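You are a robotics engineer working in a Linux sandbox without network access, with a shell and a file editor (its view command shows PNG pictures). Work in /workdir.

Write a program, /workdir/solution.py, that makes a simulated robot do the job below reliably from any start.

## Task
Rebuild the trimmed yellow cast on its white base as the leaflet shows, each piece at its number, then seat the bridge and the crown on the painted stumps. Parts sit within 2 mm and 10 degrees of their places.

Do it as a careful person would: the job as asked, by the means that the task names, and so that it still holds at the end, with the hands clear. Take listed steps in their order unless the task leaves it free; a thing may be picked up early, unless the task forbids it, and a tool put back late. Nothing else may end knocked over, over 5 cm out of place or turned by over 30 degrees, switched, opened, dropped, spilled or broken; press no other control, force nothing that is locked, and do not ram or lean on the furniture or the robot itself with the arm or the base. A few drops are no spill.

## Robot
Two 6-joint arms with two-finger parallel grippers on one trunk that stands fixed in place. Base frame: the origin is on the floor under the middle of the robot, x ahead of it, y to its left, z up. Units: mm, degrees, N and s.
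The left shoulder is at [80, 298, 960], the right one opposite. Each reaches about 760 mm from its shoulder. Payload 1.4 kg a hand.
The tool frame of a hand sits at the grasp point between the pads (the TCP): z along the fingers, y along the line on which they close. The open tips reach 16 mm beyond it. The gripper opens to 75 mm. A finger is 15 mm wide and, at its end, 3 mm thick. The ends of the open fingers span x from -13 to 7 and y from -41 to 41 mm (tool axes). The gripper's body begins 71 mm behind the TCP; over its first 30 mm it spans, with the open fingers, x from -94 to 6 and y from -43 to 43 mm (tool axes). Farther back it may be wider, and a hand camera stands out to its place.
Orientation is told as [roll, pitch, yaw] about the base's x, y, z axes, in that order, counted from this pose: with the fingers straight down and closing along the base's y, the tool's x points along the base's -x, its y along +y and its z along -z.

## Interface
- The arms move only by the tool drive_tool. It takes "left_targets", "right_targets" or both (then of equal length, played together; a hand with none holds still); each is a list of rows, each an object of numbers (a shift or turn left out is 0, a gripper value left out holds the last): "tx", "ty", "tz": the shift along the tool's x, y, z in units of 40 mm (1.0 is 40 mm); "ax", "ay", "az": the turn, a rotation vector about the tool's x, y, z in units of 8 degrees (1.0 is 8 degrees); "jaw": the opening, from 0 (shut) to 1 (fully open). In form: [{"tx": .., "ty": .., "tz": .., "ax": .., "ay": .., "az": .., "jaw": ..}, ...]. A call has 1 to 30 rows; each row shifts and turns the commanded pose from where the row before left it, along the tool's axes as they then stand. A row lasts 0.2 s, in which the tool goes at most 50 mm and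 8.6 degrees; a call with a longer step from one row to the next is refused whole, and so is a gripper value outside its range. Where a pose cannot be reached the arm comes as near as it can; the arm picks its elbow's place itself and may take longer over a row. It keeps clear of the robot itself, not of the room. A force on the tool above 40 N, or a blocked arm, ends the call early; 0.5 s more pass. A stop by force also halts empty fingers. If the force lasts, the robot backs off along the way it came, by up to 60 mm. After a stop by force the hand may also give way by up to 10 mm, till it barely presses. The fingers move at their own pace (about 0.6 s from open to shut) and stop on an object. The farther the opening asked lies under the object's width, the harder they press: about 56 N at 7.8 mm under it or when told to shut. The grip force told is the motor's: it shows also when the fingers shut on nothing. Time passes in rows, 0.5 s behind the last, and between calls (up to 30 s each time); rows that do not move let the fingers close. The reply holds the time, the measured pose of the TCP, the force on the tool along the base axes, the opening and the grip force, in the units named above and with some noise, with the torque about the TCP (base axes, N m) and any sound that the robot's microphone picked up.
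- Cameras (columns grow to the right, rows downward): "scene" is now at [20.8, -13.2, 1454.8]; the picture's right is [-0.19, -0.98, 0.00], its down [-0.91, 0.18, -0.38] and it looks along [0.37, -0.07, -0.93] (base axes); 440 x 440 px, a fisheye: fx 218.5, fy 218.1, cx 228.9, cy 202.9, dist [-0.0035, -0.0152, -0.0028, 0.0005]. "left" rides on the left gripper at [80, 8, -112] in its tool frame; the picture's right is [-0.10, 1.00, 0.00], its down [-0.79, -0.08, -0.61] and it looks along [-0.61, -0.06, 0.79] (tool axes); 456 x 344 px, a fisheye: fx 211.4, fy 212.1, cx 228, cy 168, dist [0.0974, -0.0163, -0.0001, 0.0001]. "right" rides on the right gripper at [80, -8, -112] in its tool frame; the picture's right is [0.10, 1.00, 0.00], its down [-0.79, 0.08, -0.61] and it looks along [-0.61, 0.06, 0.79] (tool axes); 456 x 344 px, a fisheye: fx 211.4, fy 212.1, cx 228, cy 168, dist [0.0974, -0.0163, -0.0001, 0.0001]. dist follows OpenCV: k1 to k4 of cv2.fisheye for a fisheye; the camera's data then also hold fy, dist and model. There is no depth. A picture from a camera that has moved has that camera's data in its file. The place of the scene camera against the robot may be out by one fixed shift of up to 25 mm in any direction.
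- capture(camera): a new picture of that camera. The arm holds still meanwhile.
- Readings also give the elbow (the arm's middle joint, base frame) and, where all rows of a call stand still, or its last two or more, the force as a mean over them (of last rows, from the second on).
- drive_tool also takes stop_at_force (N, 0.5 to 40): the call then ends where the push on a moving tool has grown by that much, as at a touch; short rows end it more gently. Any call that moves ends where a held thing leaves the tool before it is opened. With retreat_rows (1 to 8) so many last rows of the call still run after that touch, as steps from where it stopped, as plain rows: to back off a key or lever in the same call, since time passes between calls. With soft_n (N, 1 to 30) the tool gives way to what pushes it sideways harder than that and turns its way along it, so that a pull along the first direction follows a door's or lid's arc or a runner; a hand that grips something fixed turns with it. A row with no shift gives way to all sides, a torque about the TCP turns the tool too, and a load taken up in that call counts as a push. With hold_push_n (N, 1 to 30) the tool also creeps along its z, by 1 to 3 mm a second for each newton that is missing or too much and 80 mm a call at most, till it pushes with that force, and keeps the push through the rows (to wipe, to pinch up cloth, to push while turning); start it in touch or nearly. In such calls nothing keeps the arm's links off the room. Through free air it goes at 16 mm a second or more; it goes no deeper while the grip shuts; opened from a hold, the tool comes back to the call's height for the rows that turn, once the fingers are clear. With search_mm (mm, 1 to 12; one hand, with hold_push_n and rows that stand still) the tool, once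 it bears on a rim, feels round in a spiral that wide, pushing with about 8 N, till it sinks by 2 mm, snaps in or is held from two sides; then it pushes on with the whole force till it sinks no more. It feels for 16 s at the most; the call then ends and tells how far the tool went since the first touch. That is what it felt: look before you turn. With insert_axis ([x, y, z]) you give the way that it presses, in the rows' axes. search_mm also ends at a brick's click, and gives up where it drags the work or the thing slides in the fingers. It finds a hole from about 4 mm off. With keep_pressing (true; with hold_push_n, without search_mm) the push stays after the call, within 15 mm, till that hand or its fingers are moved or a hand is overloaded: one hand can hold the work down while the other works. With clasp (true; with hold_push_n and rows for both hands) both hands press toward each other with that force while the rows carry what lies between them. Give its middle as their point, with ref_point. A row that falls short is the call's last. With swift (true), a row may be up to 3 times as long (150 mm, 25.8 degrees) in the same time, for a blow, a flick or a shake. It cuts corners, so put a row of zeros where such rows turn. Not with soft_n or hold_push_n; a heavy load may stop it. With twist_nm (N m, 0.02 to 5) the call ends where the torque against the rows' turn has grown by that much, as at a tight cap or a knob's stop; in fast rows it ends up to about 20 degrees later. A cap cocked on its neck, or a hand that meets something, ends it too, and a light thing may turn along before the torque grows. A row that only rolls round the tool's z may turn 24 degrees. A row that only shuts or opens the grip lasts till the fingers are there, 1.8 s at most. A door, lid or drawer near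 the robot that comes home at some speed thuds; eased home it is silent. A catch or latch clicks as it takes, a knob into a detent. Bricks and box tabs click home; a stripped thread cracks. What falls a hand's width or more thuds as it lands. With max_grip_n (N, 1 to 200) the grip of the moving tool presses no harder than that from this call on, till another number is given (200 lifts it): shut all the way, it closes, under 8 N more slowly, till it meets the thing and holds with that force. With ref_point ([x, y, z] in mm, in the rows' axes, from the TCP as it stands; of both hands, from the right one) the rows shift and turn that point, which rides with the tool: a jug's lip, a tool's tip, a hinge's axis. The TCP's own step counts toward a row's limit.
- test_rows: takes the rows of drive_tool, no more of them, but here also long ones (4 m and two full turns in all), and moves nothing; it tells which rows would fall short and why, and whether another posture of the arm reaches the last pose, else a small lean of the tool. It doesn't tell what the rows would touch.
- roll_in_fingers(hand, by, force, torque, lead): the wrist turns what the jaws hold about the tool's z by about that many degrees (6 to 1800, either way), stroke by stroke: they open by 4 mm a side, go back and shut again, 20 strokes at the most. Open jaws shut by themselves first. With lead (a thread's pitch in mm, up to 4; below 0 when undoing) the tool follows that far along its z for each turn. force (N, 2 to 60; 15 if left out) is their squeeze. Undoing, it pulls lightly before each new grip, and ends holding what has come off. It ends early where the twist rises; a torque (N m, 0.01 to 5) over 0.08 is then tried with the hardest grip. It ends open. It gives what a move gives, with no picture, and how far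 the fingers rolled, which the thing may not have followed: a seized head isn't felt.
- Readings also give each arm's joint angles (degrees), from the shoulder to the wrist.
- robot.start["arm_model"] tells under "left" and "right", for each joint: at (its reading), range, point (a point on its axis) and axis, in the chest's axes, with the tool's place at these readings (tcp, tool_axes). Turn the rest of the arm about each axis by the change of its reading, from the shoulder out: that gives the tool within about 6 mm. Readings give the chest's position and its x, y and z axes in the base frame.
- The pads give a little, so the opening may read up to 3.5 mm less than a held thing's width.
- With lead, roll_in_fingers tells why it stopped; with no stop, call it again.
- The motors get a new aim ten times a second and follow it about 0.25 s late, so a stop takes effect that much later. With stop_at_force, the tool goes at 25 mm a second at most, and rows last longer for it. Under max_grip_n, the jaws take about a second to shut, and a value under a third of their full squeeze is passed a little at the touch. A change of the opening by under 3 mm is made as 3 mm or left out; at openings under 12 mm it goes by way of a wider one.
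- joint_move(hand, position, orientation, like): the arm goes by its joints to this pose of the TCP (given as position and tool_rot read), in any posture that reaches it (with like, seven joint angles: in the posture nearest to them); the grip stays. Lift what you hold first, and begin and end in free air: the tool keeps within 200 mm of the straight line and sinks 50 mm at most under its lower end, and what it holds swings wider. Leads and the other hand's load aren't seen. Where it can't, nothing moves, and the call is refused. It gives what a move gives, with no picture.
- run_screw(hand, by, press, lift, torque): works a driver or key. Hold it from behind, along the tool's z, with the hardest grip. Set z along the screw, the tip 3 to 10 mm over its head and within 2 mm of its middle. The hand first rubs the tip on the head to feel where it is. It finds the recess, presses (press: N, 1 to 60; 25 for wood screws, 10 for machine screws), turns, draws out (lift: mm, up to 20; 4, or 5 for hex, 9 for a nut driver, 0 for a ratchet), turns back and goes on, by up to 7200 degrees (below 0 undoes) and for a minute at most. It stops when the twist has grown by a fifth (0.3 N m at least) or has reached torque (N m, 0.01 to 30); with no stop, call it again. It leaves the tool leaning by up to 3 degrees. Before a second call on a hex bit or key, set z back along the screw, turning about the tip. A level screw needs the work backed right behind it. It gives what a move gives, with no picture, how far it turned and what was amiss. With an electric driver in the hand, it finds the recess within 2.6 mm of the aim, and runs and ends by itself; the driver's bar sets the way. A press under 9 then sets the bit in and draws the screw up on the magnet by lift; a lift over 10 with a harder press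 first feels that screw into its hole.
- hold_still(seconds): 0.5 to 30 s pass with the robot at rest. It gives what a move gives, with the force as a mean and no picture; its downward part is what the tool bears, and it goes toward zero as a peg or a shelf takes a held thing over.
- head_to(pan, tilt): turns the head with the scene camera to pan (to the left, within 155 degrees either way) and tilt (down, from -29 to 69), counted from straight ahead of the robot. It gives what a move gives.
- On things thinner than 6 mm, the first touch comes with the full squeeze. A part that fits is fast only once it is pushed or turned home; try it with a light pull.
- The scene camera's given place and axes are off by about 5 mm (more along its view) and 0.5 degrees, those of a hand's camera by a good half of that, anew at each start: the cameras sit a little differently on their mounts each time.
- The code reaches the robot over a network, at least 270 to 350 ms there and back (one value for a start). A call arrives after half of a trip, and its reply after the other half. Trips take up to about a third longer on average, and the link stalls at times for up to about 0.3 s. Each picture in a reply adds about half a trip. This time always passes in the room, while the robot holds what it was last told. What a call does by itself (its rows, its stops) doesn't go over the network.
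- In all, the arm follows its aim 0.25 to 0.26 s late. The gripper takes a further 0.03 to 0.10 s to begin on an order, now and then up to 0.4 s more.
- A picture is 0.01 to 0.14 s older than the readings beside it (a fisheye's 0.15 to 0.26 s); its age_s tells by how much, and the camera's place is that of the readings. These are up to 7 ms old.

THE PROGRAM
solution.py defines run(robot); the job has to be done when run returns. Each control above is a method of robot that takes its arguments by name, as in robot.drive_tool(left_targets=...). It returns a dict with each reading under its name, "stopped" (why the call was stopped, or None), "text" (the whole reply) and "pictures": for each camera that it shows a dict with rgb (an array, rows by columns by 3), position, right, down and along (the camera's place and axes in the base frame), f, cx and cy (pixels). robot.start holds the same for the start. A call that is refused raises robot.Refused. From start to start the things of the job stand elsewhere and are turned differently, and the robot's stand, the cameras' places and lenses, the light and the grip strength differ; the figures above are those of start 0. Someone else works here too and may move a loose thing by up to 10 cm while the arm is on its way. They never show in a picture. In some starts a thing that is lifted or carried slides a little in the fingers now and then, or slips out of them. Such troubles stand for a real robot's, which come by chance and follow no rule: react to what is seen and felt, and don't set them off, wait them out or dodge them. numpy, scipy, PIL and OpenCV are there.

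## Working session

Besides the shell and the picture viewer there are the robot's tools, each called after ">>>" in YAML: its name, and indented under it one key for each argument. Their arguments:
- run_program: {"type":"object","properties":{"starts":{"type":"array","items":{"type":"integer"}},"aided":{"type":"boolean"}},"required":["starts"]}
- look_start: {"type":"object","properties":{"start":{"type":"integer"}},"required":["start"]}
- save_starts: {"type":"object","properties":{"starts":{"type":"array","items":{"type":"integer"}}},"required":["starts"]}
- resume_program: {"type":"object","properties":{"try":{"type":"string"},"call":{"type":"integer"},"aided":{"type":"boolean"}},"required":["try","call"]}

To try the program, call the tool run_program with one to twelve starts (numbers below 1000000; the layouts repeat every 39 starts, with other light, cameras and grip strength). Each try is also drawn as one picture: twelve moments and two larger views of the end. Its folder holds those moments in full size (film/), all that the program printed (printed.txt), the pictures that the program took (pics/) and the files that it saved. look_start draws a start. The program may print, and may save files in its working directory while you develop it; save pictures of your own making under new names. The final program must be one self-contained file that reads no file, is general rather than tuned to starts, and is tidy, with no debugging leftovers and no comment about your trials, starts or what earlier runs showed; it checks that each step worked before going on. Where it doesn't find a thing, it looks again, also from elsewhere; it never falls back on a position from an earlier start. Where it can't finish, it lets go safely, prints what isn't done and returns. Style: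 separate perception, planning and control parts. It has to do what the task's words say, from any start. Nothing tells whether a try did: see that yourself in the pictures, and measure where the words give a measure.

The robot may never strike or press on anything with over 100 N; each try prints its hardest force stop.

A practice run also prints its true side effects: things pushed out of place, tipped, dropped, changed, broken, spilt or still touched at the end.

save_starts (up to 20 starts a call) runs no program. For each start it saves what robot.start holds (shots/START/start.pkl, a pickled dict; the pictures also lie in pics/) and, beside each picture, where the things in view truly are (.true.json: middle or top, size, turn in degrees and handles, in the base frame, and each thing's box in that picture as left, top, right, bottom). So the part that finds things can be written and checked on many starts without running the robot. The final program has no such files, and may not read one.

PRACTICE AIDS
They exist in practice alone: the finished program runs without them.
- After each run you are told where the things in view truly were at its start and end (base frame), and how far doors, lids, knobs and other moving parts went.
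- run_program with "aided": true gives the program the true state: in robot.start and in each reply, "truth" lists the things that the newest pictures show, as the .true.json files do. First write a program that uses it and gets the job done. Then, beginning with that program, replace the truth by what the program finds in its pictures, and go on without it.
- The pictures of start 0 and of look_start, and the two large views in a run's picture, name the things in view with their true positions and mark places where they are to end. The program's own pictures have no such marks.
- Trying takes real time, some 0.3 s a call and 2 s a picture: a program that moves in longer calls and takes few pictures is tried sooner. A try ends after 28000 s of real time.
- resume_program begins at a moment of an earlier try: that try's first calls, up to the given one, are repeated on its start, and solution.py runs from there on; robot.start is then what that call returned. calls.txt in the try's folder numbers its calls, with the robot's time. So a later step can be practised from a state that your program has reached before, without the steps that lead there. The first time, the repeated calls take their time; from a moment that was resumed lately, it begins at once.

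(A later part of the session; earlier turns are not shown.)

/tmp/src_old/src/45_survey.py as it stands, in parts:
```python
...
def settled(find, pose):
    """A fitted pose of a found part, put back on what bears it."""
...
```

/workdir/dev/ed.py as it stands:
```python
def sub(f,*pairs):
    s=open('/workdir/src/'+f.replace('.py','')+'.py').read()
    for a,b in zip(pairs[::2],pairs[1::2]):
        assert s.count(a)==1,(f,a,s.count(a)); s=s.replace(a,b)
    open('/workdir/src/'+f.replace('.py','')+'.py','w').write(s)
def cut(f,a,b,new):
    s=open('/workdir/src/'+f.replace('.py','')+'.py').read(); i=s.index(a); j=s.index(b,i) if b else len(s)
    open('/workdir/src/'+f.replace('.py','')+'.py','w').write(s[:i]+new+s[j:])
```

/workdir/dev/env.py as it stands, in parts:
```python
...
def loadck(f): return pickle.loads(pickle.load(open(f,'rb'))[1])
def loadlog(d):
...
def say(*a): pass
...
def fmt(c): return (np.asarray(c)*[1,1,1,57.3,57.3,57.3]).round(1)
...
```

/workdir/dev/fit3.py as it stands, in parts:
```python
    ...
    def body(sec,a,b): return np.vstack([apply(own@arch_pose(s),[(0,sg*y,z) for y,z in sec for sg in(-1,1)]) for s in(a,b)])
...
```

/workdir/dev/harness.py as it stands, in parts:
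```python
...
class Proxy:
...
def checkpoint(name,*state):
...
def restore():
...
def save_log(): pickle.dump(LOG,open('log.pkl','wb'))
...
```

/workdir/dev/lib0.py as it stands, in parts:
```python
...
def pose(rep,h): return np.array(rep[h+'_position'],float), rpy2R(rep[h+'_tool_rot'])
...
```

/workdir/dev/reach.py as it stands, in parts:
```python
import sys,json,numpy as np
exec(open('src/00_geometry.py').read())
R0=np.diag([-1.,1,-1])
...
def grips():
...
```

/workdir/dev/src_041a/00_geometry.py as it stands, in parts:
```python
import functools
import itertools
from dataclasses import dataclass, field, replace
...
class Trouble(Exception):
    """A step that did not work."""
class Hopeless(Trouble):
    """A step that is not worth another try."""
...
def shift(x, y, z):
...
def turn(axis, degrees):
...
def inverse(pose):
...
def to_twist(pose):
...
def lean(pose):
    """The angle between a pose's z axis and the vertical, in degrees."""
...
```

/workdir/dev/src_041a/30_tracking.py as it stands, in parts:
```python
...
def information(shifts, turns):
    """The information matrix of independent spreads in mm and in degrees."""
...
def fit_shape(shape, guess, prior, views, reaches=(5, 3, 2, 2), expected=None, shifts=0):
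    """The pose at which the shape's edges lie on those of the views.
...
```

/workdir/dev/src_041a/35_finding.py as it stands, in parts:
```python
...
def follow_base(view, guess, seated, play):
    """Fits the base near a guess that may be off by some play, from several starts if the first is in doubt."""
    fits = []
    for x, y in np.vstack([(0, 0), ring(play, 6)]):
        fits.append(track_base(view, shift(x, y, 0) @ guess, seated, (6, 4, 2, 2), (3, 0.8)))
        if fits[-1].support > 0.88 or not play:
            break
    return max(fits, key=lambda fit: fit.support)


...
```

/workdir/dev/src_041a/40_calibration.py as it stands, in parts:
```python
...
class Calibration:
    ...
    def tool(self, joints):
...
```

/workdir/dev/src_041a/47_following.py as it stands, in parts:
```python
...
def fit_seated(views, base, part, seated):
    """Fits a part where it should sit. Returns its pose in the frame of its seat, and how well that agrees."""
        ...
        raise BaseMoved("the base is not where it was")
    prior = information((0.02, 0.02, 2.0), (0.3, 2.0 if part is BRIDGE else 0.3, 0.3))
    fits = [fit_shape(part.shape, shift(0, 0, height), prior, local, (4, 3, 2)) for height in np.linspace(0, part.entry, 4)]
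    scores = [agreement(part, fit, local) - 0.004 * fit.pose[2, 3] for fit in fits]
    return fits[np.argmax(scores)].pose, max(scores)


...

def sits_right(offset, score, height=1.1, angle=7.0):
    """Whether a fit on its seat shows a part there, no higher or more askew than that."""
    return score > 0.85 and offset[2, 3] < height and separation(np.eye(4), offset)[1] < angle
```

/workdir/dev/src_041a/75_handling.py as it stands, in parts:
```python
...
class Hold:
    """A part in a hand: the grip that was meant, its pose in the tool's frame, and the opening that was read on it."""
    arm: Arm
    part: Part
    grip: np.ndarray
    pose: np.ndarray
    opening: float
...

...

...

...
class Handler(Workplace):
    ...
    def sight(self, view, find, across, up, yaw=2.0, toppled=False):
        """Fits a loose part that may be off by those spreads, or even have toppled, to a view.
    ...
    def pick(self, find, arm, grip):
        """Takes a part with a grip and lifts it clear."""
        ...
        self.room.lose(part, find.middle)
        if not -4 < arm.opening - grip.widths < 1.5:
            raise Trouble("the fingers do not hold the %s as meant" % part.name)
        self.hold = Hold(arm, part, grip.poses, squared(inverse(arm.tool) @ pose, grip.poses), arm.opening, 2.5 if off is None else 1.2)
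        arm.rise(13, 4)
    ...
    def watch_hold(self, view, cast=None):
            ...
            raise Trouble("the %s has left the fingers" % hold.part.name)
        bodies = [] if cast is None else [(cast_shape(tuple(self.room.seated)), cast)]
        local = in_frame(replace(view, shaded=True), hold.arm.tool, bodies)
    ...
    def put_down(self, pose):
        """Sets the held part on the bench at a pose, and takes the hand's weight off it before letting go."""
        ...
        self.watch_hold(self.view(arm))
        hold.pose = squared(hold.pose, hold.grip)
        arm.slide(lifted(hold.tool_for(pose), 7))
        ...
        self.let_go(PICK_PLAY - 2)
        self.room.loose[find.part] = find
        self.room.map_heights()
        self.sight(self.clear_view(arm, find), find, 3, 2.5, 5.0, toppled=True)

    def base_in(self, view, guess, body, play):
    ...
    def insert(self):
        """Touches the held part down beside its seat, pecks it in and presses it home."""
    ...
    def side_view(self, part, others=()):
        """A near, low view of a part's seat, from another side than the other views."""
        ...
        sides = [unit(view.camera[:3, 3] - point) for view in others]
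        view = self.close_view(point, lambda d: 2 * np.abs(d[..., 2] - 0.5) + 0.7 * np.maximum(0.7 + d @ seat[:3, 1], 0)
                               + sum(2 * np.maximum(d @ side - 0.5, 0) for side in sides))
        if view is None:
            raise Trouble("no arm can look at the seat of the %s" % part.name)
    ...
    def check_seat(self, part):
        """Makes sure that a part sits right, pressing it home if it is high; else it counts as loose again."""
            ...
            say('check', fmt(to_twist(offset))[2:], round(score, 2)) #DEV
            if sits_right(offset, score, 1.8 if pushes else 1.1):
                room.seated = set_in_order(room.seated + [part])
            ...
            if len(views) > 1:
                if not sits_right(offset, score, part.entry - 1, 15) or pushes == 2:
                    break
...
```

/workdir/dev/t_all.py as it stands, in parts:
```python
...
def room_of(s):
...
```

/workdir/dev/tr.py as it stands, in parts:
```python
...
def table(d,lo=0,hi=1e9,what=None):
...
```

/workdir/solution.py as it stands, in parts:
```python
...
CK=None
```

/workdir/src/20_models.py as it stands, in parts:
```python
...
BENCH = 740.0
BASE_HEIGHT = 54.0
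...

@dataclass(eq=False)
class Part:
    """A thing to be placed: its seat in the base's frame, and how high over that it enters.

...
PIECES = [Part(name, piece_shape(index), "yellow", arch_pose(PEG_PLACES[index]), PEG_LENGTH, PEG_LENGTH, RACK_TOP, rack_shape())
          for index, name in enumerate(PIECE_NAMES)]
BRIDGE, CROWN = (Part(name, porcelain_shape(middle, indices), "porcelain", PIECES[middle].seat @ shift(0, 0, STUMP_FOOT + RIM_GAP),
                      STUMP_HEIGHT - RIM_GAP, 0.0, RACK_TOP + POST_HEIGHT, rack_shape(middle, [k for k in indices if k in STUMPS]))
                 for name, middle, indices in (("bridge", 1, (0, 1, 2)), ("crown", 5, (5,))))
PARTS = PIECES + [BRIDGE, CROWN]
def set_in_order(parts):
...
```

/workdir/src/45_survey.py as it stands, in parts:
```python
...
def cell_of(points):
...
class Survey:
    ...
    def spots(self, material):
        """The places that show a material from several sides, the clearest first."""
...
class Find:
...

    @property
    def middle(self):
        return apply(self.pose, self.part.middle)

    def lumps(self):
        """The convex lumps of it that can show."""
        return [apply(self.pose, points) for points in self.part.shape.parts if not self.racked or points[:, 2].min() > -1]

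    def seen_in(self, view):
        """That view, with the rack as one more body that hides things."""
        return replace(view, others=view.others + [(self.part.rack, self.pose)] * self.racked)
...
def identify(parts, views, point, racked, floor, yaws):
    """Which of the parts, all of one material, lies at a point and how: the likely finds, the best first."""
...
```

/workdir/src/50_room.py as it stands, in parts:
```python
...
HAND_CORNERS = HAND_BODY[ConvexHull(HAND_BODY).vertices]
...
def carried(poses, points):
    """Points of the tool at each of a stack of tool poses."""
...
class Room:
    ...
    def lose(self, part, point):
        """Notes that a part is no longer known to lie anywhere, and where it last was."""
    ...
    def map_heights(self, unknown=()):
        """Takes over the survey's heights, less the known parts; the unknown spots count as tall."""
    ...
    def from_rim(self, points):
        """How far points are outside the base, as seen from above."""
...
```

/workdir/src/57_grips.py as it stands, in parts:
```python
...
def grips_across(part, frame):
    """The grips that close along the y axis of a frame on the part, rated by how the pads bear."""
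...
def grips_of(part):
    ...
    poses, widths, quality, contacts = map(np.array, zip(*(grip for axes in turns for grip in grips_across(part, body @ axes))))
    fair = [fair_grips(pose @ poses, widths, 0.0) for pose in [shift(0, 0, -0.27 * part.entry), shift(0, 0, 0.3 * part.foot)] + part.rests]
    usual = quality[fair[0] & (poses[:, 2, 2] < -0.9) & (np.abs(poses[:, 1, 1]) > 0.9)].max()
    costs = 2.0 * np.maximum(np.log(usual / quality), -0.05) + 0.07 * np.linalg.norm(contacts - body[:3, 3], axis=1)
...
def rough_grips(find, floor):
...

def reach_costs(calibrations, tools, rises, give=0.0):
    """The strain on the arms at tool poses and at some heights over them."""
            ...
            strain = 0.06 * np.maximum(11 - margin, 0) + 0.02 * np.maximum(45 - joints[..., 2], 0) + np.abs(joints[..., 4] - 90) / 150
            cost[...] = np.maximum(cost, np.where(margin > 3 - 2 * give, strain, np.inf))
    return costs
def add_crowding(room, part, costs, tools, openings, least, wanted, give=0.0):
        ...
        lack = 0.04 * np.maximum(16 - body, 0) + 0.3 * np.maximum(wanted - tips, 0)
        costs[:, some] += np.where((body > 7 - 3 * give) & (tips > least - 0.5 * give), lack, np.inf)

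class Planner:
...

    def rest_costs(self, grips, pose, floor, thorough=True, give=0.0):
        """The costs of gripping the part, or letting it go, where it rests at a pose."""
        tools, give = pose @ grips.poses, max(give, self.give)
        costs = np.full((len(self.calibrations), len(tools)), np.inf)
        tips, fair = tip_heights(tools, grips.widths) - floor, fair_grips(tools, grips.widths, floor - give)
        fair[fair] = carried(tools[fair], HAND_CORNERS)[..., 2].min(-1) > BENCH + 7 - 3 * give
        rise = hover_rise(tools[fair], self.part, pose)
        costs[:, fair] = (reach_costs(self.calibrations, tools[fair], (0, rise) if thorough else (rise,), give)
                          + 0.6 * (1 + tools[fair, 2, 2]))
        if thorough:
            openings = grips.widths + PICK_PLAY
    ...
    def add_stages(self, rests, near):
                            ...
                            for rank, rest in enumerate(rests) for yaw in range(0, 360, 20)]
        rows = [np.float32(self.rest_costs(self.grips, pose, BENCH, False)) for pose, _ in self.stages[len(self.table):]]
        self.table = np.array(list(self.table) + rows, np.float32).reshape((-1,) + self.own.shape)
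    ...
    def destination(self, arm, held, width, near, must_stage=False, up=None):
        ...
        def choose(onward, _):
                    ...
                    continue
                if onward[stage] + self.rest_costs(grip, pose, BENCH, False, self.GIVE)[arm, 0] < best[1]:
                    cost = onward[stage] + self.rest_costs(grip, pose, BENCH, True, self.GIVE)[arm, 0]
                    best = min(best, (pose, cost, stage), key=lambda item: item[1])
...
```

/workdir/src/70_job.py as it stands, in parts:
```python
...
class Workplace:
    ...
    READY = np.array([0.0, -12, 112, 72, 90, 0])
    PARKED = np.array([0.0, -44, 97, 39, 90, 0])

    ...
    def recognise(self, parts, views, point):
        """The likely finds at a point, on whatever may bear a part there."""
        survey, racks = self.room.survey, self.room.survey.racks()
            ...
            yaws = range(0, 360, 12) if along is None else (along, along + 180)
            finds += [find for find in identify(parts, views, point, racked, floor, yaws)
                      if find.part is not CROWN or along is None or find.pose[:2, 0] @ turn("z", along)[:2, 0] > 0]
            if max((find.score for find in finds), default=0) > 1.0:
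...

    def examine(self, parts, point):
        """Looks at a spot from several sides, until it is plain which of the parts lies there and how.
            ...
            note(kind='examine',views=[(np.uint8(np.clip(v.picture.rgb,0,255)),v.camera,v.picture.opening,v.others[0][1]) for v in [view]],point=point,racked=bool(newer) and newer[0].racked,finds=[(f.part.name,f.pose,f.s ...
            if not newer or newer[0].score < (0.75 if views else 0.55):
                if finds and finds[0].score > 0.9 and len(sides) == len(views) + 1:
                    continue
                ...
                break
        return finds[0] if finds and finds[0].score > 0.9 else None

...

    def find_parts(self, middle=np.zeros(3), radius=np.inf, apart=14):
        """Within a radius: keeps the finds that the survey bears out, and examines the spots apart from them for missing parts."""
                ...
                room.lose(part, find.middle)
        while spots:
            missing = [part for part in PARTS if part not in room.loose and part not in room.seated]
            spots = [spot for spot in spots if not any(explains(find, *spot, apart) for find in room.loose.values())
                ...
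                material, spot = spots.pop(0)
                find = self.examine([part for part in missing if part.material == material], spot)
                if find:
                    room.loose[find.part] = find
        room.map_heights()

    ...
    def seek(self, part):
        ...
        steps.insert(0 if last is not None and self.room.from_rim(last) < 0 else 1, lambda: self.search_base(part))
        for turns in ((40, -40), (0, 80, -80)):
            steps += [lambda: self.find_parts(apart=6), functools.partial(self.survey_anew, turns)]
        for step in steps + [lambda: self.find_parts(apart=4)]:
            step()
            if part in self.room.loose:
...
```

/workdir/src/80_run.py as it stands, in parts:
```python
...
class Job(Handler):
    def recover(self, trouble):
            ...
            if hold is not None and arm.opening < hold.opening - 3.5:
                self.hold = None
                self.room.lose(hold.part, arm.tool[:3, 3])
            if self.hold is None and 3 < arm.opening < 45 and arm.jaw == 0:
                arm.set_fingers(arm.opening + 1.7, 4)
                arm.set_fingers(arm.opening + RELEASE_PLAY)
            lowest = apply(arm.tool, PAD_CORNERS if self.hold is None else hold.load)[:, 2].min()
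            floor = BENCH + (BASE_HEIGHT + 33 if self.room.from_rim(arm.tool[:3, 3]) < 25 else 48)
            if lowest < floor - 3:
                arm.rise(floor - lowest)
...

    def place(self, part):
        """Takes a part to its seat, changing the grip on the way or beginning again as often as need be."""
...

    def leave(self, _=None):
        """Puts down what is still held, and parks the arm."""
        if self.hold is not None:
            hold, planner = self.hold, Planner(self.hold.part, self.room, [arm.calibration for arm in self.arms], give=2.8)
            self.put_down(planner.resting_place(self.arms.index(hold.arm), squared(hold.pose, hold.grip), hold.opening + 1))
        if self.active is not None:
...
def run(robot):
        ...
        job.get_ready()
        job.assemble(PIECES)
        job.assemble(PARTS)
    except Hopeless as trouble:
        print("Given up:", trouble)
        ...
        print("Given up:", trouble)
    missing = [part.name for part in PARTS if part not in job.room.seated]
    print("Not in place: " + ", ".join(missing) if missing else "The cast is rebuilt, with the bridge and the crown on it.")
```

```bash
cd /workdir && python - <<'E'
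import sys; sys.path.insert(0,'dev')
from ed import *
sub('00_geometry','import functools\n','import contextlib\nimport functools\n')
sub('47_following','''    prior = information((0.02, 0.02, 2.0), (0.3, 2.0 if part is BRIDGE else 0.3, 0.3))
    fits = [fit_shape(part.shape, shift(0, 0, height), prior, local, (4, 3, 2)) for height in np.linspace(0, part.entry, 4)]
''','''    fits = []
    for height in np.linspace(0, part.entry, 4):
        across, askew = 0.02 + 0.05 * height, 0.3 + 0.2 * height
        prior = information((across, across, 2.0), (askew, 2.0 if part is BRIDGE else askew, askew))
        fits.append(fit_shape(part.shape, shift(0, 0, height), prior, local, (4, 3, 2)))
''','max(scores)\n','max(scores)\n','''def sits_right(offset, score, height=1.1, angle=7.0):
    """Whether a fit on its seat shows a part there, no higher or more askew than that."""
    return score > 0.85 and''','''def sits_right(offset, score, height=1.1, angle=7.0, least=0.85):
    """Whether a fit on its seat shows a part there, no higher or more askew than that."""
    return score > least and''')
sub('70_job','PARKED = np.array([0.0, -44, 97, 39, 90, 0])','PARKED = np.array([0.0, -38, 91, 42, 90, 0])',
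'''            finds += [find for find in identify(parts, views, point, racked, floor, yaws)
                      if find.part''','''            finds += [replace(find, score=find.score - 0.1 * (find.part in self.room.loose))
                      for find in identify(parts, views, point, racked, floor, yaws)
                      if find.part''',
'''        """The likely finds at a point, on whatever may bear a part there."""''','''        """The likely finds at a point, on whatever may bear a part there; parts known elsewhere are less likely."""''',
'def examine(self, parts, point):','def examine(self, parts, point, least=SURE):',
'newer[0].score < (0.75 if views else 0.55):','newer[0].score < least - (0.15 if views else 0.35):',
'finds[0].score > 0.9 and len(sides)','finds[0].score > SURE and len(sides)',
'return finds[0] if finds and finds[0].score > 0.9 else None','return replace(finds[0], sure=finds[0].score > SURE) if finds and finds[0].score > least else None',
'radius=np.inf, apart=14):','radius=np.inf, apart=14, least=SURE):',
'''        while spots:
''','''        settled = list(room.seated)
        while spots:
''','''                find = self.examine([part for part in missing if part.material == material], spot)
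                if find:
                    room.loose[find.part] = find
''','''                parts = [part for part in PARTS if part.material == material and part not in settled]
                find = self.examine(parts if least == SURE else [part for part in parts if part in missing], spot, least)
                earlier = find and room.loose.get(find.part)
                if earlier and np.linalg.norm(earlier.middle - find.middle) > 20:
                    settled.append(find.part)
                    spots.append((material, earlier.middle))
                if find and (not earlier or find.part in settled):
                    room.loose[find.part] = find
''','''        for turns in ((40, -40), (0, 80, -80)):
            steps += [lambda: self.find_parts(apart=6), functools.partial(self.survey_anew, turns)]
        for step in steps + [lambda: self.find_parts(apart=4)]:
''','''        steps.append(lambda: self.find_parts(apart=6))
        for turns in ((40, -40), (0, 80, -80)):
            steps += [functools.partial(self.survey_anew, turns), lambda: self.find_parts(apart=4, least=0.68)]
        for step in steps:
''')
sub('45_survey','''@dataclass
class Find:
    """A part as it was found, in a rack or not, with the height of the surface that bears it, if one does."""''','''SURE = 0.9


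@dataclass
class Find:
    """A part as it was found, in a rack or not, with the height of the surface that bears it, if one does.

    It is sure if it agreed well with the views in which it was first found.
    """''')
sub('75_handling','''    """A part in a hand: the grip that was meant, its pose in the tool's frame, and the opening that was read on it."""
    arm: Arm
    part: Part
    grip: np.ndarray
''','''    """A part in a hand: the grip that was meant, its pose in the tool's frame, and the opening that was read on it."""
    arm: Arm
    find: Find
    grip: Grips
''','''    @property
    def load(self):''','''    @property
    def part(self):
        return self.find.part

    @property
    def square_pose(self):
        return squared(self.pose, self.grip.poses)

    @property
    def load(self):''','''        self.hold = None

    def clear_view''','''        self.hold = None
        self.cast_in_doubt = False

    def clear_view''',
'''        if not -4 < arm.opening - grip.widths < 1.5:''','''        self.cast_in_doubt |= find.floor is None or find.floor > BENCH + 40
        if not (2 if grip.rough else grip.widths - 4) < arm.opening < grip.widths + (4 if grip.rough else 1.5):''',
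'Hold(arm, part, grip.poses, squared','Hold(arm, find, grip, squared',
'''        bodies = [] if cast is None''','''        if hold.grip.rough:
            return hold.pose
        bodies = [] if cast is None''',
'hold.pose = squared(hold.pose, hold.grip)','hold.pose = hold.square_pose',
'''        self.room.loose[find.part] = find
        self.room.map_heights()
        self.sight(self.clear_view(arm, find), find, 3, 2.5, 5.0, toppled=True)
''','''        if hold.grip.rough:
            return self.room.lose(find.part, find.middle)
        self.room.loose[find.part] = find
        self.room.map_heights()
        self.sight(self.clear_view(arm, find), find, 3, 2.5, 5.0, toppled=True)
''','''        view = self.close_view(point, lambda d: 2 * np.abs(d[..., 2] - 0.5) + 0.7 * np.maximum(0.7 + d @ seat[:3, 1], 0)
''','''        view = self.close_view(point, lambda d: 2 * np.abs(d[..., 2] - 0.5) + 0.7 * np.maximum(0.7 + d @ seat[:3, 1], 0)
                               + 3 * np.maximum(-0.55 - d @ seat[:3, 0], 0) * (part in PIECES[1:])
''','''            if sits_right(offset, score, 1.8 if pushes else 1.1):''','''            if sits_right(offset, score) or (pushes and sits_right(offset, score, 1.8, least=0.75)):''',
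'sits_right(offset, score, part.entry - 1, 15)','sits_right(offset, score, part.entry - 1, 15, 0.68)')
cut('80_run','    def place(self, part):','    def leave(','''    def planner(self, part, shunned=(), give=0.0):
        return Planner(part, self.room, [arm.calibration for arm in self.arms], shunned, give)

    def place(self, part):
        """Takes a part to its seat, changing the grip on the way or beginning again as often as need be.

        It is left for later if one of the parts before it turns out to be missing.
        """
        shunned, give, released = [], 0.0, False

        def attempt(trouble):
            nonlocal give, released
            if isinstance(trouble, NoGrip):
                give = min(give + 0.7, 2.8)
                if self.hold is None and part in self.room.loose:
                    self.look_around(self.room.loose[part].middle)
            stuck = isinstance(trouble, Stuck)
            for _ in range(7):
                if released:
                    self.check_seat(part)
                    released = False
                    if part not in self.room.seated:
                        raise Trouble("the %s does not sit right" % part.name)
                elif self.cast_in_doubt and self.hold is None:
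                    self.review()
                if self.hold is None and self.missing()[:1] != [part]:
                    return
                find = None if self.hold else self.room.loose.get(part) or self.seek(part)
                planner = self.planner(part, shunned, give)
                if find:
                    index, grip = planner.first_grip(find)
                    shunned.append((index, grip.poses))
                    self.pick(find, self.arms[index], grip)
                hold = self.hold
                stage = planner.destination(self.arms.index(hold.arm), hold.square_pose, hold.opening + 1, hold.arm.tool[:3, 3],
                                            hold.grip.rough or (stuck and not find), hold.find.pose[2, :3] if hold.grip.rough else None)
                if stage is None:
                    self.insert()
                    released = True
                else:
                    self.put_down(stage)
            raise Trouble("no grip on the %s has led to its seat" % part.name)

        self.persist(attempt, 14, "the %s is not seated" % part.name)

    def missing(self):
        return [part for part in PARTS if part not in self.room.seated]

    def review(self, _=None):
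        """Looks over the cast from up to three sides, and checks anew the parts that are in doubt."""
        room = self.room
        for group in ((PIECES[1], PIECES[0], PIECES[2], BRIDGE), (PIECES[3], PIECES[4]), (PIECES[5], PIECES[6], CROWN)):
            parts = set_in_order(set(group) & set(room.seated))
            view = self.side_view(group[0]) if parts else None
            for part in parts:
                offset, score = fit_seated([view], room.base, part, room.seated)
                say('review', part.name[:5], fmt(to_twist(offset))[2], round(score, 2)) if not sits_right(offset, score) else 0 #DEV
                if not sits_right(offset, score):
                    self.check_seat(part)
        self.cast_in_doubt = False

    def assemble(self):
        """Seats the parts in their order, and looks over the cast when its pieces are in and when all is."""
        for _ in range(3 * len(PARTS)):
            part = self.missing()[0]
            self.place(part)
            checkpoint(str(PARTS.index(part) + 1), self) if part in self.room.seated else 0 #DEV
            if not self.missing() or (part in PIECES and self.missing()[0] not in PIECES):
                self.persist(self.review, 3, "the cast cannot be looked over")
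            if not self.missing():
                return
        raise Hopeless("the parts do not stay in place")

''')
sub('80_run','''            hold, planner = self.hold, Planner(self.hold.part, self.room, [arm.calibration for arm in self.arms], give=2.8)
            self.put_down(planner.resting_place(self.arms.index(hold.arm), squared(hold.pose, hold.grip), hold.opening + 1))''',
'''            hold, planner = self.hold, self.planner(self.hold.part, give=2.8)
            self.put_down(planner.resting_place(self.arms.index(hold.arm), hold.square_pose, hold.opening + 1))''',
'''        job.assemble(PIECES)
        job.assemble(PARTS)
''','''        job.assemble()
''','''    missing = [part.name for part in PARTS if part not in job.room.seated]
''','''    missing = [part.name for part in job.missing()]
''','''            floor = BENCH + (BASE_HEIGHT + 33 if self.room.from_rim(arm.tool[:3, 3]) < 25 else 48)
''','''            over_cast = self.room.from_rim(arm.tool[:3, 3]) < 25
            floor, self.cast_in_doubt = BENCH + (BASE_HEIGHT + 33 if over_cast else 48), self.cast_in_doubt or over_cast
''')
E
cat > dev/exp_run.py <<'E'
def run(robot):
    robot=Proxy(robot); t0=time.process_time()
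    try:
        if CK:
            w,=restore(); w.cast_in_doubt=getattr(w,'cast_in_doubt',False)
        else:
            w=Job(robot); w.get_ready(); checkpoint('0',w)
            say([(p.name[:3],round(float(f.score),1),round(lean(f.pose)),'R'*int(f.racked)) for p,f in w.room.loose.items() if f.score<1.05 or lean(f.pose)>1], len(w.room.loose))
        w.assemble()
        w.leave(); print('DONE')
    except Exception: print(traceback.format_exc()[-400:])
    finally: save_log(); say('cpu',round(time.process_time()-t0),'t',robot.last.get('time'))
E
cat > dev/t_rough.py <<'E'
exec(open("dev/env.py").read())
for run,ck,pi,call in (('12',6,6,None),('1',5,5,None),('1',5,5,431),('3',6,6,606),('14',4,4,350),('16',2,2,375)):
    w,=loadck('runs/040_start%s/ck_%d.pkl'%(run,ck)); room=w.room; p=PARTS[pi]; cals=[a.calibration for a in w.arms]
    if call:
        e=[e for e in loadlog('runs/040_start'+run) if e['kind']=='examine' and e['call']==call][0]; room.loose[p]=Find(p,e['finds'][0][1]); room.map_heights()
    f=room.loose[p]; t=time.time()
    for give in (0,.7,1.4):
        pl=Planner(p,room,cals,(),give)
        try:
            i,g=pl.first_grip(f); T=f.pose@g.poses; del room.loose[p]
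            d=pl.destination(i,inverse(g.poses),g.widths,T[:3,3],g.rough,f.pose[2,:3] if g.rough else None); room.loose[p]=f
            print(run,p.name,f.middle.round(),'give',give,'rough',g.rough,i,'w %.1f c %.1f'%(g.widths,g.costs),'z',T[:3,2],'y',T[:3,1],'y in part',g.poses[:3,1],None if d is None else d[:3,3].round(),round(time.time()-t)); break
        except NoGrip as e: room.loose[p]=f; print(run,give,e,np.isfinite(pl.finish).sum())
E
python dev/t_rough.py
```

```text
12 molar piece [ 612. -188.  745.] give 0 rough True 1 w 17.2 c 1.9 z [ 0.14 -0.01 -0.99] y [ 0.97 -0.17  0.14] y in part [-0.17  0.95  0.25] [ 413. -205.  745.] 6
1 green die [ 652. -123.  754.] give 0 rough True 1 w 19.6 c 2.1 z [ 0.39  0.12 -0.91] y [-0.86 -0.32 -0.41] y in part [ 0.54 -0.74 -0.41] [ 391. -156.  750.] 6
1 green die [ 652. -105.  745.] give 0 rough True 1 w 21.6 c 1.5 z [ 0.48  0.28 -0.83] y [-0.5   0.87  0.  ] y in part [-0.06 -0.78  0.63] [ 396. -161.  745.] 3
3 molar piece [558. -77. 748.] give 0 rough True 1 w 30.8 c 2.3 z [ 0.29  0.05 -0.96] y [-0.94  0.2  -0.27] y in part [-0.04  0.02  1.  ] [ 389. -101.  749.] 2
14 long front piece [473. -84. 749.] give 0 rough True 1 w 32.3 c 2.4 z [ 0.    0.48 -0.87] y [ 1. -0.  0.] y in part [ 0.2  -0.01  0.98] [412. -62. 750.] 8
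16 0 no grip takes the blue die to its seat 49
16 0.7 no grip takes the blue die to its seat 56
16 1.4 no grip takes the blue die to its seat 111
```

```bash
cd /workdir && cat > dev/t.py <<'E'
exec(open("dev/env.py").read())
w,=loadck('runs/040_start16/ck_2.pkl'); room=w.room; p=PARTS[2]; cals=[a.calibration for a in w.arms]
e=[e for e in loadlog('runs/040_start16') if e['kind']=='examine' and e['call']==375][0]; f=room.loose[p]=Find(p,e['finds'][0][1]); room.map_heights()
print(f.pose.round(2),{q.name:g.middle.round() for q,g in room.loose.items()})
pl=Planner(p,room,cals)
for G in (pl.grips,rough_grips(f,BENCH)):
    T=f.pose@G.poses; print(len(T),fair_grips(T,G.widths,BENCH).sum(),np.isfinite(pl.rest_costs(G,f.pose,BENCH,False)).sum(1),np.isfinite(pl.rest_costs(G,f.pose,BENCH)).sum(1),pl.start_costs(G,f,BENCH).min())
im=cv2.applyColorMap(np.uint8(room.heights*4.3),cv2.COLORMAP_JET)
for q in room.loose.values(): cv2.circle(im,tuple(int(c) for c in cell_of(q.middle)[::-1]),3,(255,255,255) if q is f else (0,0,0),1)
cv2.circle(im,tuple(int(c) for c in cell_of(room.base[:3,3])[::-1]),15,(255,255,255),1)
cv2.imwrite('dev/a.png',cv2.resize(im[::-1,::-1][60:220,120:330],None,fx=3,fy=3,interpolation=0))
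E
python dev/t.py
```

```text
[[   0.08   -0.99   -0.11  447.36]
 [   0.01   -0.11    0.99 -210.67]
 [  -1.     -0.08    0.    743.34]
 [   0.      0.      0.      1.  ]] {'long front piece': array([ 513., -291.,  756.]), 'short front piece': array([ 347., -105.,  756.]), 'green die': array([ 412., -137.,  754.]), 'blue die': array([ 447., -207.,  743.]), 'crown': array([ 585., -106.,  766.]), 'bridge': array([387.,  45., 766.]), 'molar piece': array([ 427., -165.,  745.])}
1746 104 [ 4 91] [ 0 66] 0.5540165166667501
1279 1279 [ 29 595] [ 12 467] 1.2870617862608356
```

```bash
cd /workdir && cat >> dev/t.py <<'E'
try: pl.solve(f.middle,lambda o,v:(None,np.inf,None))
except NoGrip: pass
print(len(pl.stages),np.unique(np.array([s[0][:2,3] for s in pl.stages[::18]]).round(-1),axis=0)[::3].tolist())
on,val=pl.values(); print(np.isfinite(on).sum(),np.isfinite(val).sum(1),np.isfinite(pl.finish).sum(1))
st=pl.start_costs(pl.grips,f,BENCH); print((st+val).min())
for i in np.flatnonzero(np.isfinite(pl.finish).any(0))[::4]: print(pl.grips.poses[i,:3,2],pl.grips.poses[i,:3,1],pl.finish[:,i],np.isfinite(pl.table[:,:,i]).sum())
E
python dev/t.py | tail -18
```

```text
1746 104 [ 4 91] [ 0 66] 0.5540165166667501
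1279 1279 [ 29 595] [ 12 467] 1.2870617862608356
1296 [[350.0, -160.0], [370.0, -160.0], [450.0, -220.0], [450.0, 120.0], [480.0, 60.0], [490.0, 150.0], [510.0, 200.0], [520.0, 210.0], [530.0, 200.0], [570.0, -340.0], [620.0, -390.0]]
956 [1457 1457] [16 33]
inf
[ 0.71  0.   -0.71] [0. 1. 0.] [ inf 2.35] 115
[ 0.71  0.   -0.71] [0. 1. 0.] [ inf 1.74] 115
[ 0.61  0.   -0.79] [0. 1. 0.] [inf 1.4] 110
[ 0.5   0.   -0.87] [0. 1. 0.] [ inf 1.38] 105
[ 0.5   0.   -0.87] [0. 1. 0.] [ inf 0.72] 105
[ 0.38  0.   -0.92] [0. 1. 0.] [ inf 0.38] 90
[ 0.26  0.   -0.97] [0. 1. 0.] [ inf 0.45] 85
[ 0.13  0.   -0.99] [0. 1. 0.] [ inf 1.97] 73
[ 0.13  0.   -0.99] [0. 1. 0.] [ inf 0.66] 73
[-0.5   0.   -0.87] [-0. -1.  0.] [1.55  inf] 105
[-0.61  0.   -0.79] [-0. -1.  0.] [1.39  inf] 110
[-0.71  0.   -0.71] [-0. -1.  0.] [2.33  inf] 115
[-0.71  0.   -0.71] [-0. -1.  0.] [1.78  inf] 115
```

View /workdir/dev/a.png

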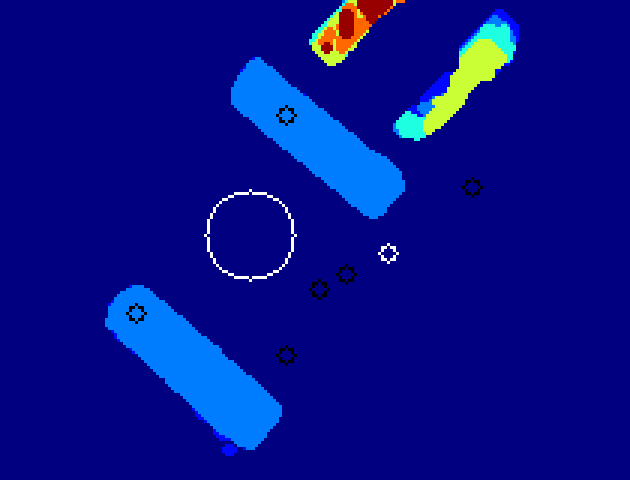

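```bash
cd /workdir && cat > dev/t_rests.py <<'E'
exec(open("dev/t_all.py").read())
room=room_of(16); room.loose={}
for p in [PARTS[k] for k in eval(sys.argv[1])]:
    room.seated=PARTS[:PARTS.index(p)]
    pl=Planner(p,room,cals); pl.add_stages(p.rests,np.array([450,-200,740])); on,val=pl.values(); row=p.name[:5]+' %d'%len(pl.grips.costs)
    for r in p.rests:
        f=Find(p,shift(440,-190,BENCH)@turn('z',10)@r); c=[(pl.start_costs(pl.grips,replace(f,pose=shift(440,-190,BENCH)@turn('z',y)@r),BENCH)+val).min() for y in (10,100)]
        row+=' |%s %.1f'%(''.join('%+d'%round(v*10) for v in r[2,:3]),min(c))
    print(row,flush=True)
E
python dev/t_rests.py "range(9)"
```

```text
red d 1676 |+0+0+10 0.1 |-10-1+0 10.2 |+10+0+0 6.7 |+0+10+0 6.5 |+0-10+0 6.2 |+0+0-10 12.1 |+0-8-5 10.2 |+0+9-5 9.9
gap p 1775 |+0+0+10 0.8 |-10-1+0 10.9 |+10-1+0 7.4 |+0+10+0 7.3 |+0-10+0 6.9 |+0+0-10 15.9 |+0+5-9 11.3 |+0-5-9 11.4
blue  1746 |+0+0+10 1.1 |-10-1+0 inf |+10-1+0 inf |+0+10+0 7.1 |+0-10+0 7.2 |+0-8-6 10.9 |+0+0-10 12.6 |+0+8-5 10.8
short 3129 |+0+0+10 0.2 |+9-4+0 9.7 |-8-6+0 14.7 |+0-9-4 14.7 |+1+1-10 24.4 |-1+9-5 26.8 |+1+10+0 inf |+0-10+0 7.7 |+7-3+7 1.6
long  1726 |+0+0+10 1.0 |+0-9-4 14.8 |-1-1-10 17.1 |-9-4+0 8.4 |+0+9-4 15.8 |-6-3+8 4.5 |+0+10+0 15.7 |+0-10+0 8.6
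green 1694 |+0+0+10 0.5 |+10-1+0 7.5 |-10-1+0 11.1 |+0+10+0 6.8 |+0-10+0 6.6 |+0+0-10 15.7 |+0-8-5 10.6 |+0+9-5 10.2
molar 1582 |+0+0+10 0.6 |-10+0+0 10.1 |+10-1+0 7.3 |+0-10-3 16.0 |+0+0-10 12.9 |+0+10-2 17.0
bridg 3774 |+0+0+10 0.4 |+0+0-10 14.2 |-1+8+6 4.4 |+0-9-4 10.5 |+1+9-4 9.1 |+0-10-1 9.1 |+1+10-1 8.7 |+10-1+1 5.8 |-10-2+2 3.8
crown 2119 |+0+0+10 0.5 |+0+0-10 14.7 |-10+0-3 18.5 |+10+0-3 inf |+0+9-4 9.1 |+0-9-4 9.7 |+0+9+4 4.3 |+0-9+4 4.6 |-4+8-4 14.4 |+4+8-4 10.7
```

```bash
cd /workdir && cat > dev/t.py <<'E'
exec(open("dev/env.py").read())
for p in (PARTS[2],PARTS[6]):
  G=grips_across(p,shift(0,0,5)); poses,widths,q,con=map(np.array,zip(*G))
  up=fair_grips(p.upright@poses,widths,0); print(p.name,q[up].max())
  for r in p.rests[1:2]:
    ly=fair_grips(r@poses,widths,0); both=up&ly
    tilt=np.degrees(np.arccos(-(p.upright@poses)[:,2,2])).round()
    b1=carried(r@poses,HAND_CORNERS)[...,2].min(-1); b2=carried(p.upright@poses,HAND_CORNERS)[...,2].min(-1)
    for t in np.unique(tilt[both]):
      for sg in (1,-1):
        m=both&(tilt==t)&(np.sign(poses[:,1,1])==sg)
        if m.any(): k=np.flatnonzero(m)[q[m].argmax()]; print(t,sg,m.sum(),q[k].round(2),b1[k].round(),b2[k].round(),view_costs((r@poses)[k:k+1]),view_costs((p.upright@poses)[k:k+1]))
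E
python dev/t.py
```

```text
blue die 2.5320319809003933
38.0 -1 18 0.99 -7.0 23.0 [2.81] [0.]
45.0 -1 11 0.58 13.0 3.0 [2.04] [0.]
53.0 1 29 1.55 13.0 -5.0 [0.] [2.81]
molar piece 2.8982630627874015
38.0 -1 68 2.02 -7.0 21.0 [2.81] [0.]
45.0 1 34 1.23 3.0 13.0 [0.] [2.03]
45.0 -1 58 1.69 13.0 6.0 [2.04] [0.]
53.0 1 77 2.35 15.0 -6.0 [0.] [2.81]
53.0 -1 4 0.91 31.0 -3.0 [1.28] [0.]
```

```bash
cd /workdir && python - <<'E'
import sys; sys.path.insert(0,'dev')
from ed import *
sub('57_grips','''def reach_costs(''','''def toll(lack, give):
    """The cost of going beyond a bound, by a lack of at most some give."""
    return np.where(lack < give, 2.0 * np.maximum(lack, 0), np.inf)


def reach_costs(''','''np.where(margin > 3 - 2 * give, strain, np.inf))''','''strain + toll((3 - margin) / 2, give))''',
'''np.where((body > 7 - 3 * give) & (tips > least - 0.5 * give), lack, np.inf)''','''lack + toll(np.maximum((7 - body) / 3, 2 * (least - tips)), give)''',
'''    def rest_costs(self, grips, pose, floor, thorough=True, give=0.0):''','''    def rest_costs(self, grips, pose, floor, thorough=True):''',
'''tools, give = pose @ grips.poses, max(give, self.give)
''','''tools, give = pose @ grips.poses, max(self.GIVE, self.give)
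''','''        fair[fair] = carried(tools[fair], HAND_CORNERS)[..., 2].min(-1) > BENCH + 7 - 3 * give
''','''        body = np.zeros(len(tools))
        body[fair] = carried(tools[fair], HAND_CORNERS)[..., 2].min(-1) - BENCH
        fair &= body > 7 - 3 * give
''','''                          + 0.6 * (1 + tools[fair, 2, 2]))
''','''                          + 0.6 * (1 + tools[fair, 2, 2]) + toll(0.3 - tips[fair], np.inf)
                          + (0 if thorough else toll((7 - body[fair]) / 3, np.inf)))
''','BENCH, False, self.GIVE)','BENCH, False)','BENCH, True, self.GIVE)','BENCH, True)',
'rests]\n    usual','rests]\n    usual','fair = [fair_grips(pose @ poses, widths, 0.0) for pose in [shift(0, 0, -0.27 * part.entry), shift(0, 0, 0.3 * part.foot)] + part.rests]',
'''fair = [fair_grips(pose @ poses, widths, 0.0) for pose in [shift(0, 0, -0.27 * part.entry), shift(0, 0, 0.3 * part.foot)] + part.rests]
    fair += [fair_grips(pose @ poses, widths, -1.2) for pose in part.rests[1:3]]''')
E
(python dev/t_rests.py "range(9)" > dev/o1.txt &  python dev/t_all.py "range(0,20)" > dev/o2.txt; wait); cat dev/o1.txt dev/o2.txt
```

```text
red d 1965 |+0+0+10 0.1 |-10-1+0 9.6 |+10+0+0 6.1 |+0+10+0 4.6 |+0-10+0 6.2 |+0+0-10 10.2 |+0-8-5 8.6 |+0+9-5 8.2
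gap p 2066 |+0+0+10 0.8 |-10-1+0 10.3 |+10-1+0 7.1 |+0+10+0 5.7 |+0-10+0 6.9 |+0+0-10 13.4 |+0+5-9 9.5 |+0-5-9 10.0
blue  2010 |+0+0+10 1.1 |-10-1+0 13.5 |+10-1+0 9.2 |+0+10+0 5.5 |+0-10+0 7.2 |+0-8-6 9.7 |+0+0-10 11.3 |+0+8-5 9.1
short 3168 |+0+0+10 0.2 |+9-4+0 9.1 |-8-6+0 14.6 |+0-9-4 14.6 |+1+1-10 19.8 |-1+9-5 22.1 |+1+10+0 27.9 |+0-10+0 7.7 |+7-3+7 1.6
long  1833 |+0+0+10 1.0 |+0-9-4 14.8 |-1-1-10 16.1 |-9-4+0 8.4 |+0+9-4 15.2 |-6-3+8 4.5 |+0+10+0 15.0 |+0-10+0 8.6
green 1975 |+0+0+10 0.5 |+10-1+0 6.8 |-10-1+0 10.3 |+0+10+0 5.4 |+0-10+0 6.6 |+0+0-10 12.5 |+0-8-5 9.4 |+0+9-5 9.1
molar 1861 |+0+0+10 0.6 |-10+0+0 9.8 |+10-1+0 6.5 |+0-10-3 15.5 |+0+0-10 11.9 |+0+10-2 16.2
bridg 4314 |+0+0+10 0.4 |+0+0-10 13.1 |-1+8+6 4.4 |+0-9-4 10.5 |+1+9-4 9.1 |+0-10-1 9.1 |+1+10-1 8.7 |+10-1+1 5.8 |-10-2+2 3.8
crown 2737 |+0+0+10 0.5 |+0+0-10 14.6 |-10+0-3 18.5 |+10+0-3 inf |+0+9-4 9.1 |+0-9-4 9.7 |+0+9+4 4.3 |+0-9+4 4.6 |-4+8-4 14.4 |+4+8-4 10.7
[1965, 2066, 2010, 3168, 1833, 1975, 1861, 4314, 2737] 82
0 red: gap:0/0.6/2 blu:0/0.6/2 sho:0/0.2/3 lon:-22/1.0/6 gre:7/0.6/2 mol:S-7/0.6/2 bri:7/-0.1/2 cro:
1 red:S-7/0.1/9 gap: blu:-14/0.6/1 sho:0/0.7/2 lon:S-14/0.7/3 gre: mol:LS-7/0.6/2 bri:-14/0.4/2 cro:
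2 red:0/0.1/8 gap:7/0.7/1 blu:-22/0.8/2 sho:-7/0.8/3 lon:-7/0.7/3 gre:0/0.5/2 mol:S0/0.6/2 bri:0/0.2/2 cro:
3 red:14/0.2/9 gap:22/0.7/2 blu:S14/0.7/2 sho:-22/1.4/6 lon:S-22/1.0/6 gre:S-22/0.7/1 mol: bri:-22/0.8/3 cro:
4 red:-37/0.3/9 gap:S0/0.4/1 blu: sho:0/0.2/3 lon:S0/0.4/4 gre:S-7/0.7/2 mol:S-7/0.6/2 bri:7/-0.1/2 cro:
5 red:14/0.2/9 gap:0/0.4/1 blu:S0/0.6/2 sho:S0/0.7/2 lon:-29/1.0/4 gre:S0/0.5/2 mol:LS0/0.6/1 bri:S0/0.0/2 cro:
6 red:0/0.1/8 gap:S0/0.4/1 blu:-7/0.8/1 sho:0/0.2/3 lon:0/0.5/1 gre:-7/0.7/2 mol:S-7/0.6/2 bri:7/-0.1/2 cro:
7 red:-29/0.2/9 gap:-37/0.9/2 blu:S-22/0.9/2 sho:-22/1.4/2 lon:-29/1.0/5 gre:-29/0.8/2 mol:LS-29/0.7/2 bri:S14/-0.0/2 cro:
8 red:-22/0.2/9 gap:S-22/0.9/2 blu:-22/0.9/2 sho:S-14/1.0/3 lon:S0/0.4/4 gre:0/0.5/2 mol:LS0/0.6/2 bri:S-22/0.5/3 cro:
9 red:0/0.1/8 gap:-7/0.6/2 blu:-7/1.0/2 sho:-7/0.6/3 lon:0/0.4/4 gre:S-7/0.6/2 mol:S-7/0.6/2 bri:0/0.2/2 cro:
10 red:0/0.1/8 gap:S0/0.4/1 blu:-14/0.6/1 sho:-7/0.6/3 lon:-14/0.7/3 gre:S-7/0.6/2 mol:LS-7/0.6/2 bri:0/0.0/2 cro:
11 red:S-22/0.2/9 gap:-22/0.7/2 blu:0/1.0/3 sho:-22/1.4/6 lon:-37/1.7/6 gre:S-29/0.8/2 mol:S-29/0.7/2 bri:7/0.8/2 cro:
12 red:S0/0.1/8 gap:S-7/0.7/2 blu:-7/0.8/1 sho:0/0.2/3 lon:-14/0.6/5 gre:-14/0.8/2 mol:LS-14/0.7/2 bri:-7/0.5/2 cro:
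13 red:0/0.1/8 gap:0/0.4/1 blu:0/0.6/2 sho:0/0.2/3 lon:-22/1.0/6 gre:-14/0.8/2 mol:LS0/0.6/2 bri:7/-0.1/2 cro:
14 red:-14/0.2/9 gap:-22/0.8/2 blu:22/0.7/2 sho:-14/1.0/4 lon:S-22/1.9/4 gre:S-22/0.8/2 mol:S-22/0.8/2 bri:0/0.0/2 cro:
15 red:S0/0.2/8 gap: blu:0/0.6/2 sho:0/0.7/2 lon:0/1.1/2 gre:-14/0.8/2 mol:L45/1.2/3 bri:-30/1.9/2 cro:
16 red: gap:-7/0.6/2 blu:S-7/1.0/2 sho:0/0.2/3 lon:-7/0.9/5 gre:-7/0.8/2 mol:S0/0.6/2 bri:0/0.2/2 cro:
17 red:0/0.2/8 gap:-14/0.8/1 blu:S0/0.6/2 sho:0/0.2/3 lon:0/0.4/4 gre:-29/0.7/2 mol:LS0/0.6/2 bri:0/0.0/2 cro:
18 red:0/0.1/8 gap:0/0.6/2 blu:-7/0.8/1 sho:0/0.2/3 lon:-14/0.6/5 gre:0/0.5/2 mol:S-7/0.6/2 bri:7/-0.1/2 cro:
19 red:0/0.2/8 gap:S0/0.6/2 blu:0/1.0/3 sho:-14/1.0/3 lon:0/1.1/2 gre:0/0.5/2 mol:45/1.2/3 bri:0/0.0/2 cro:
```

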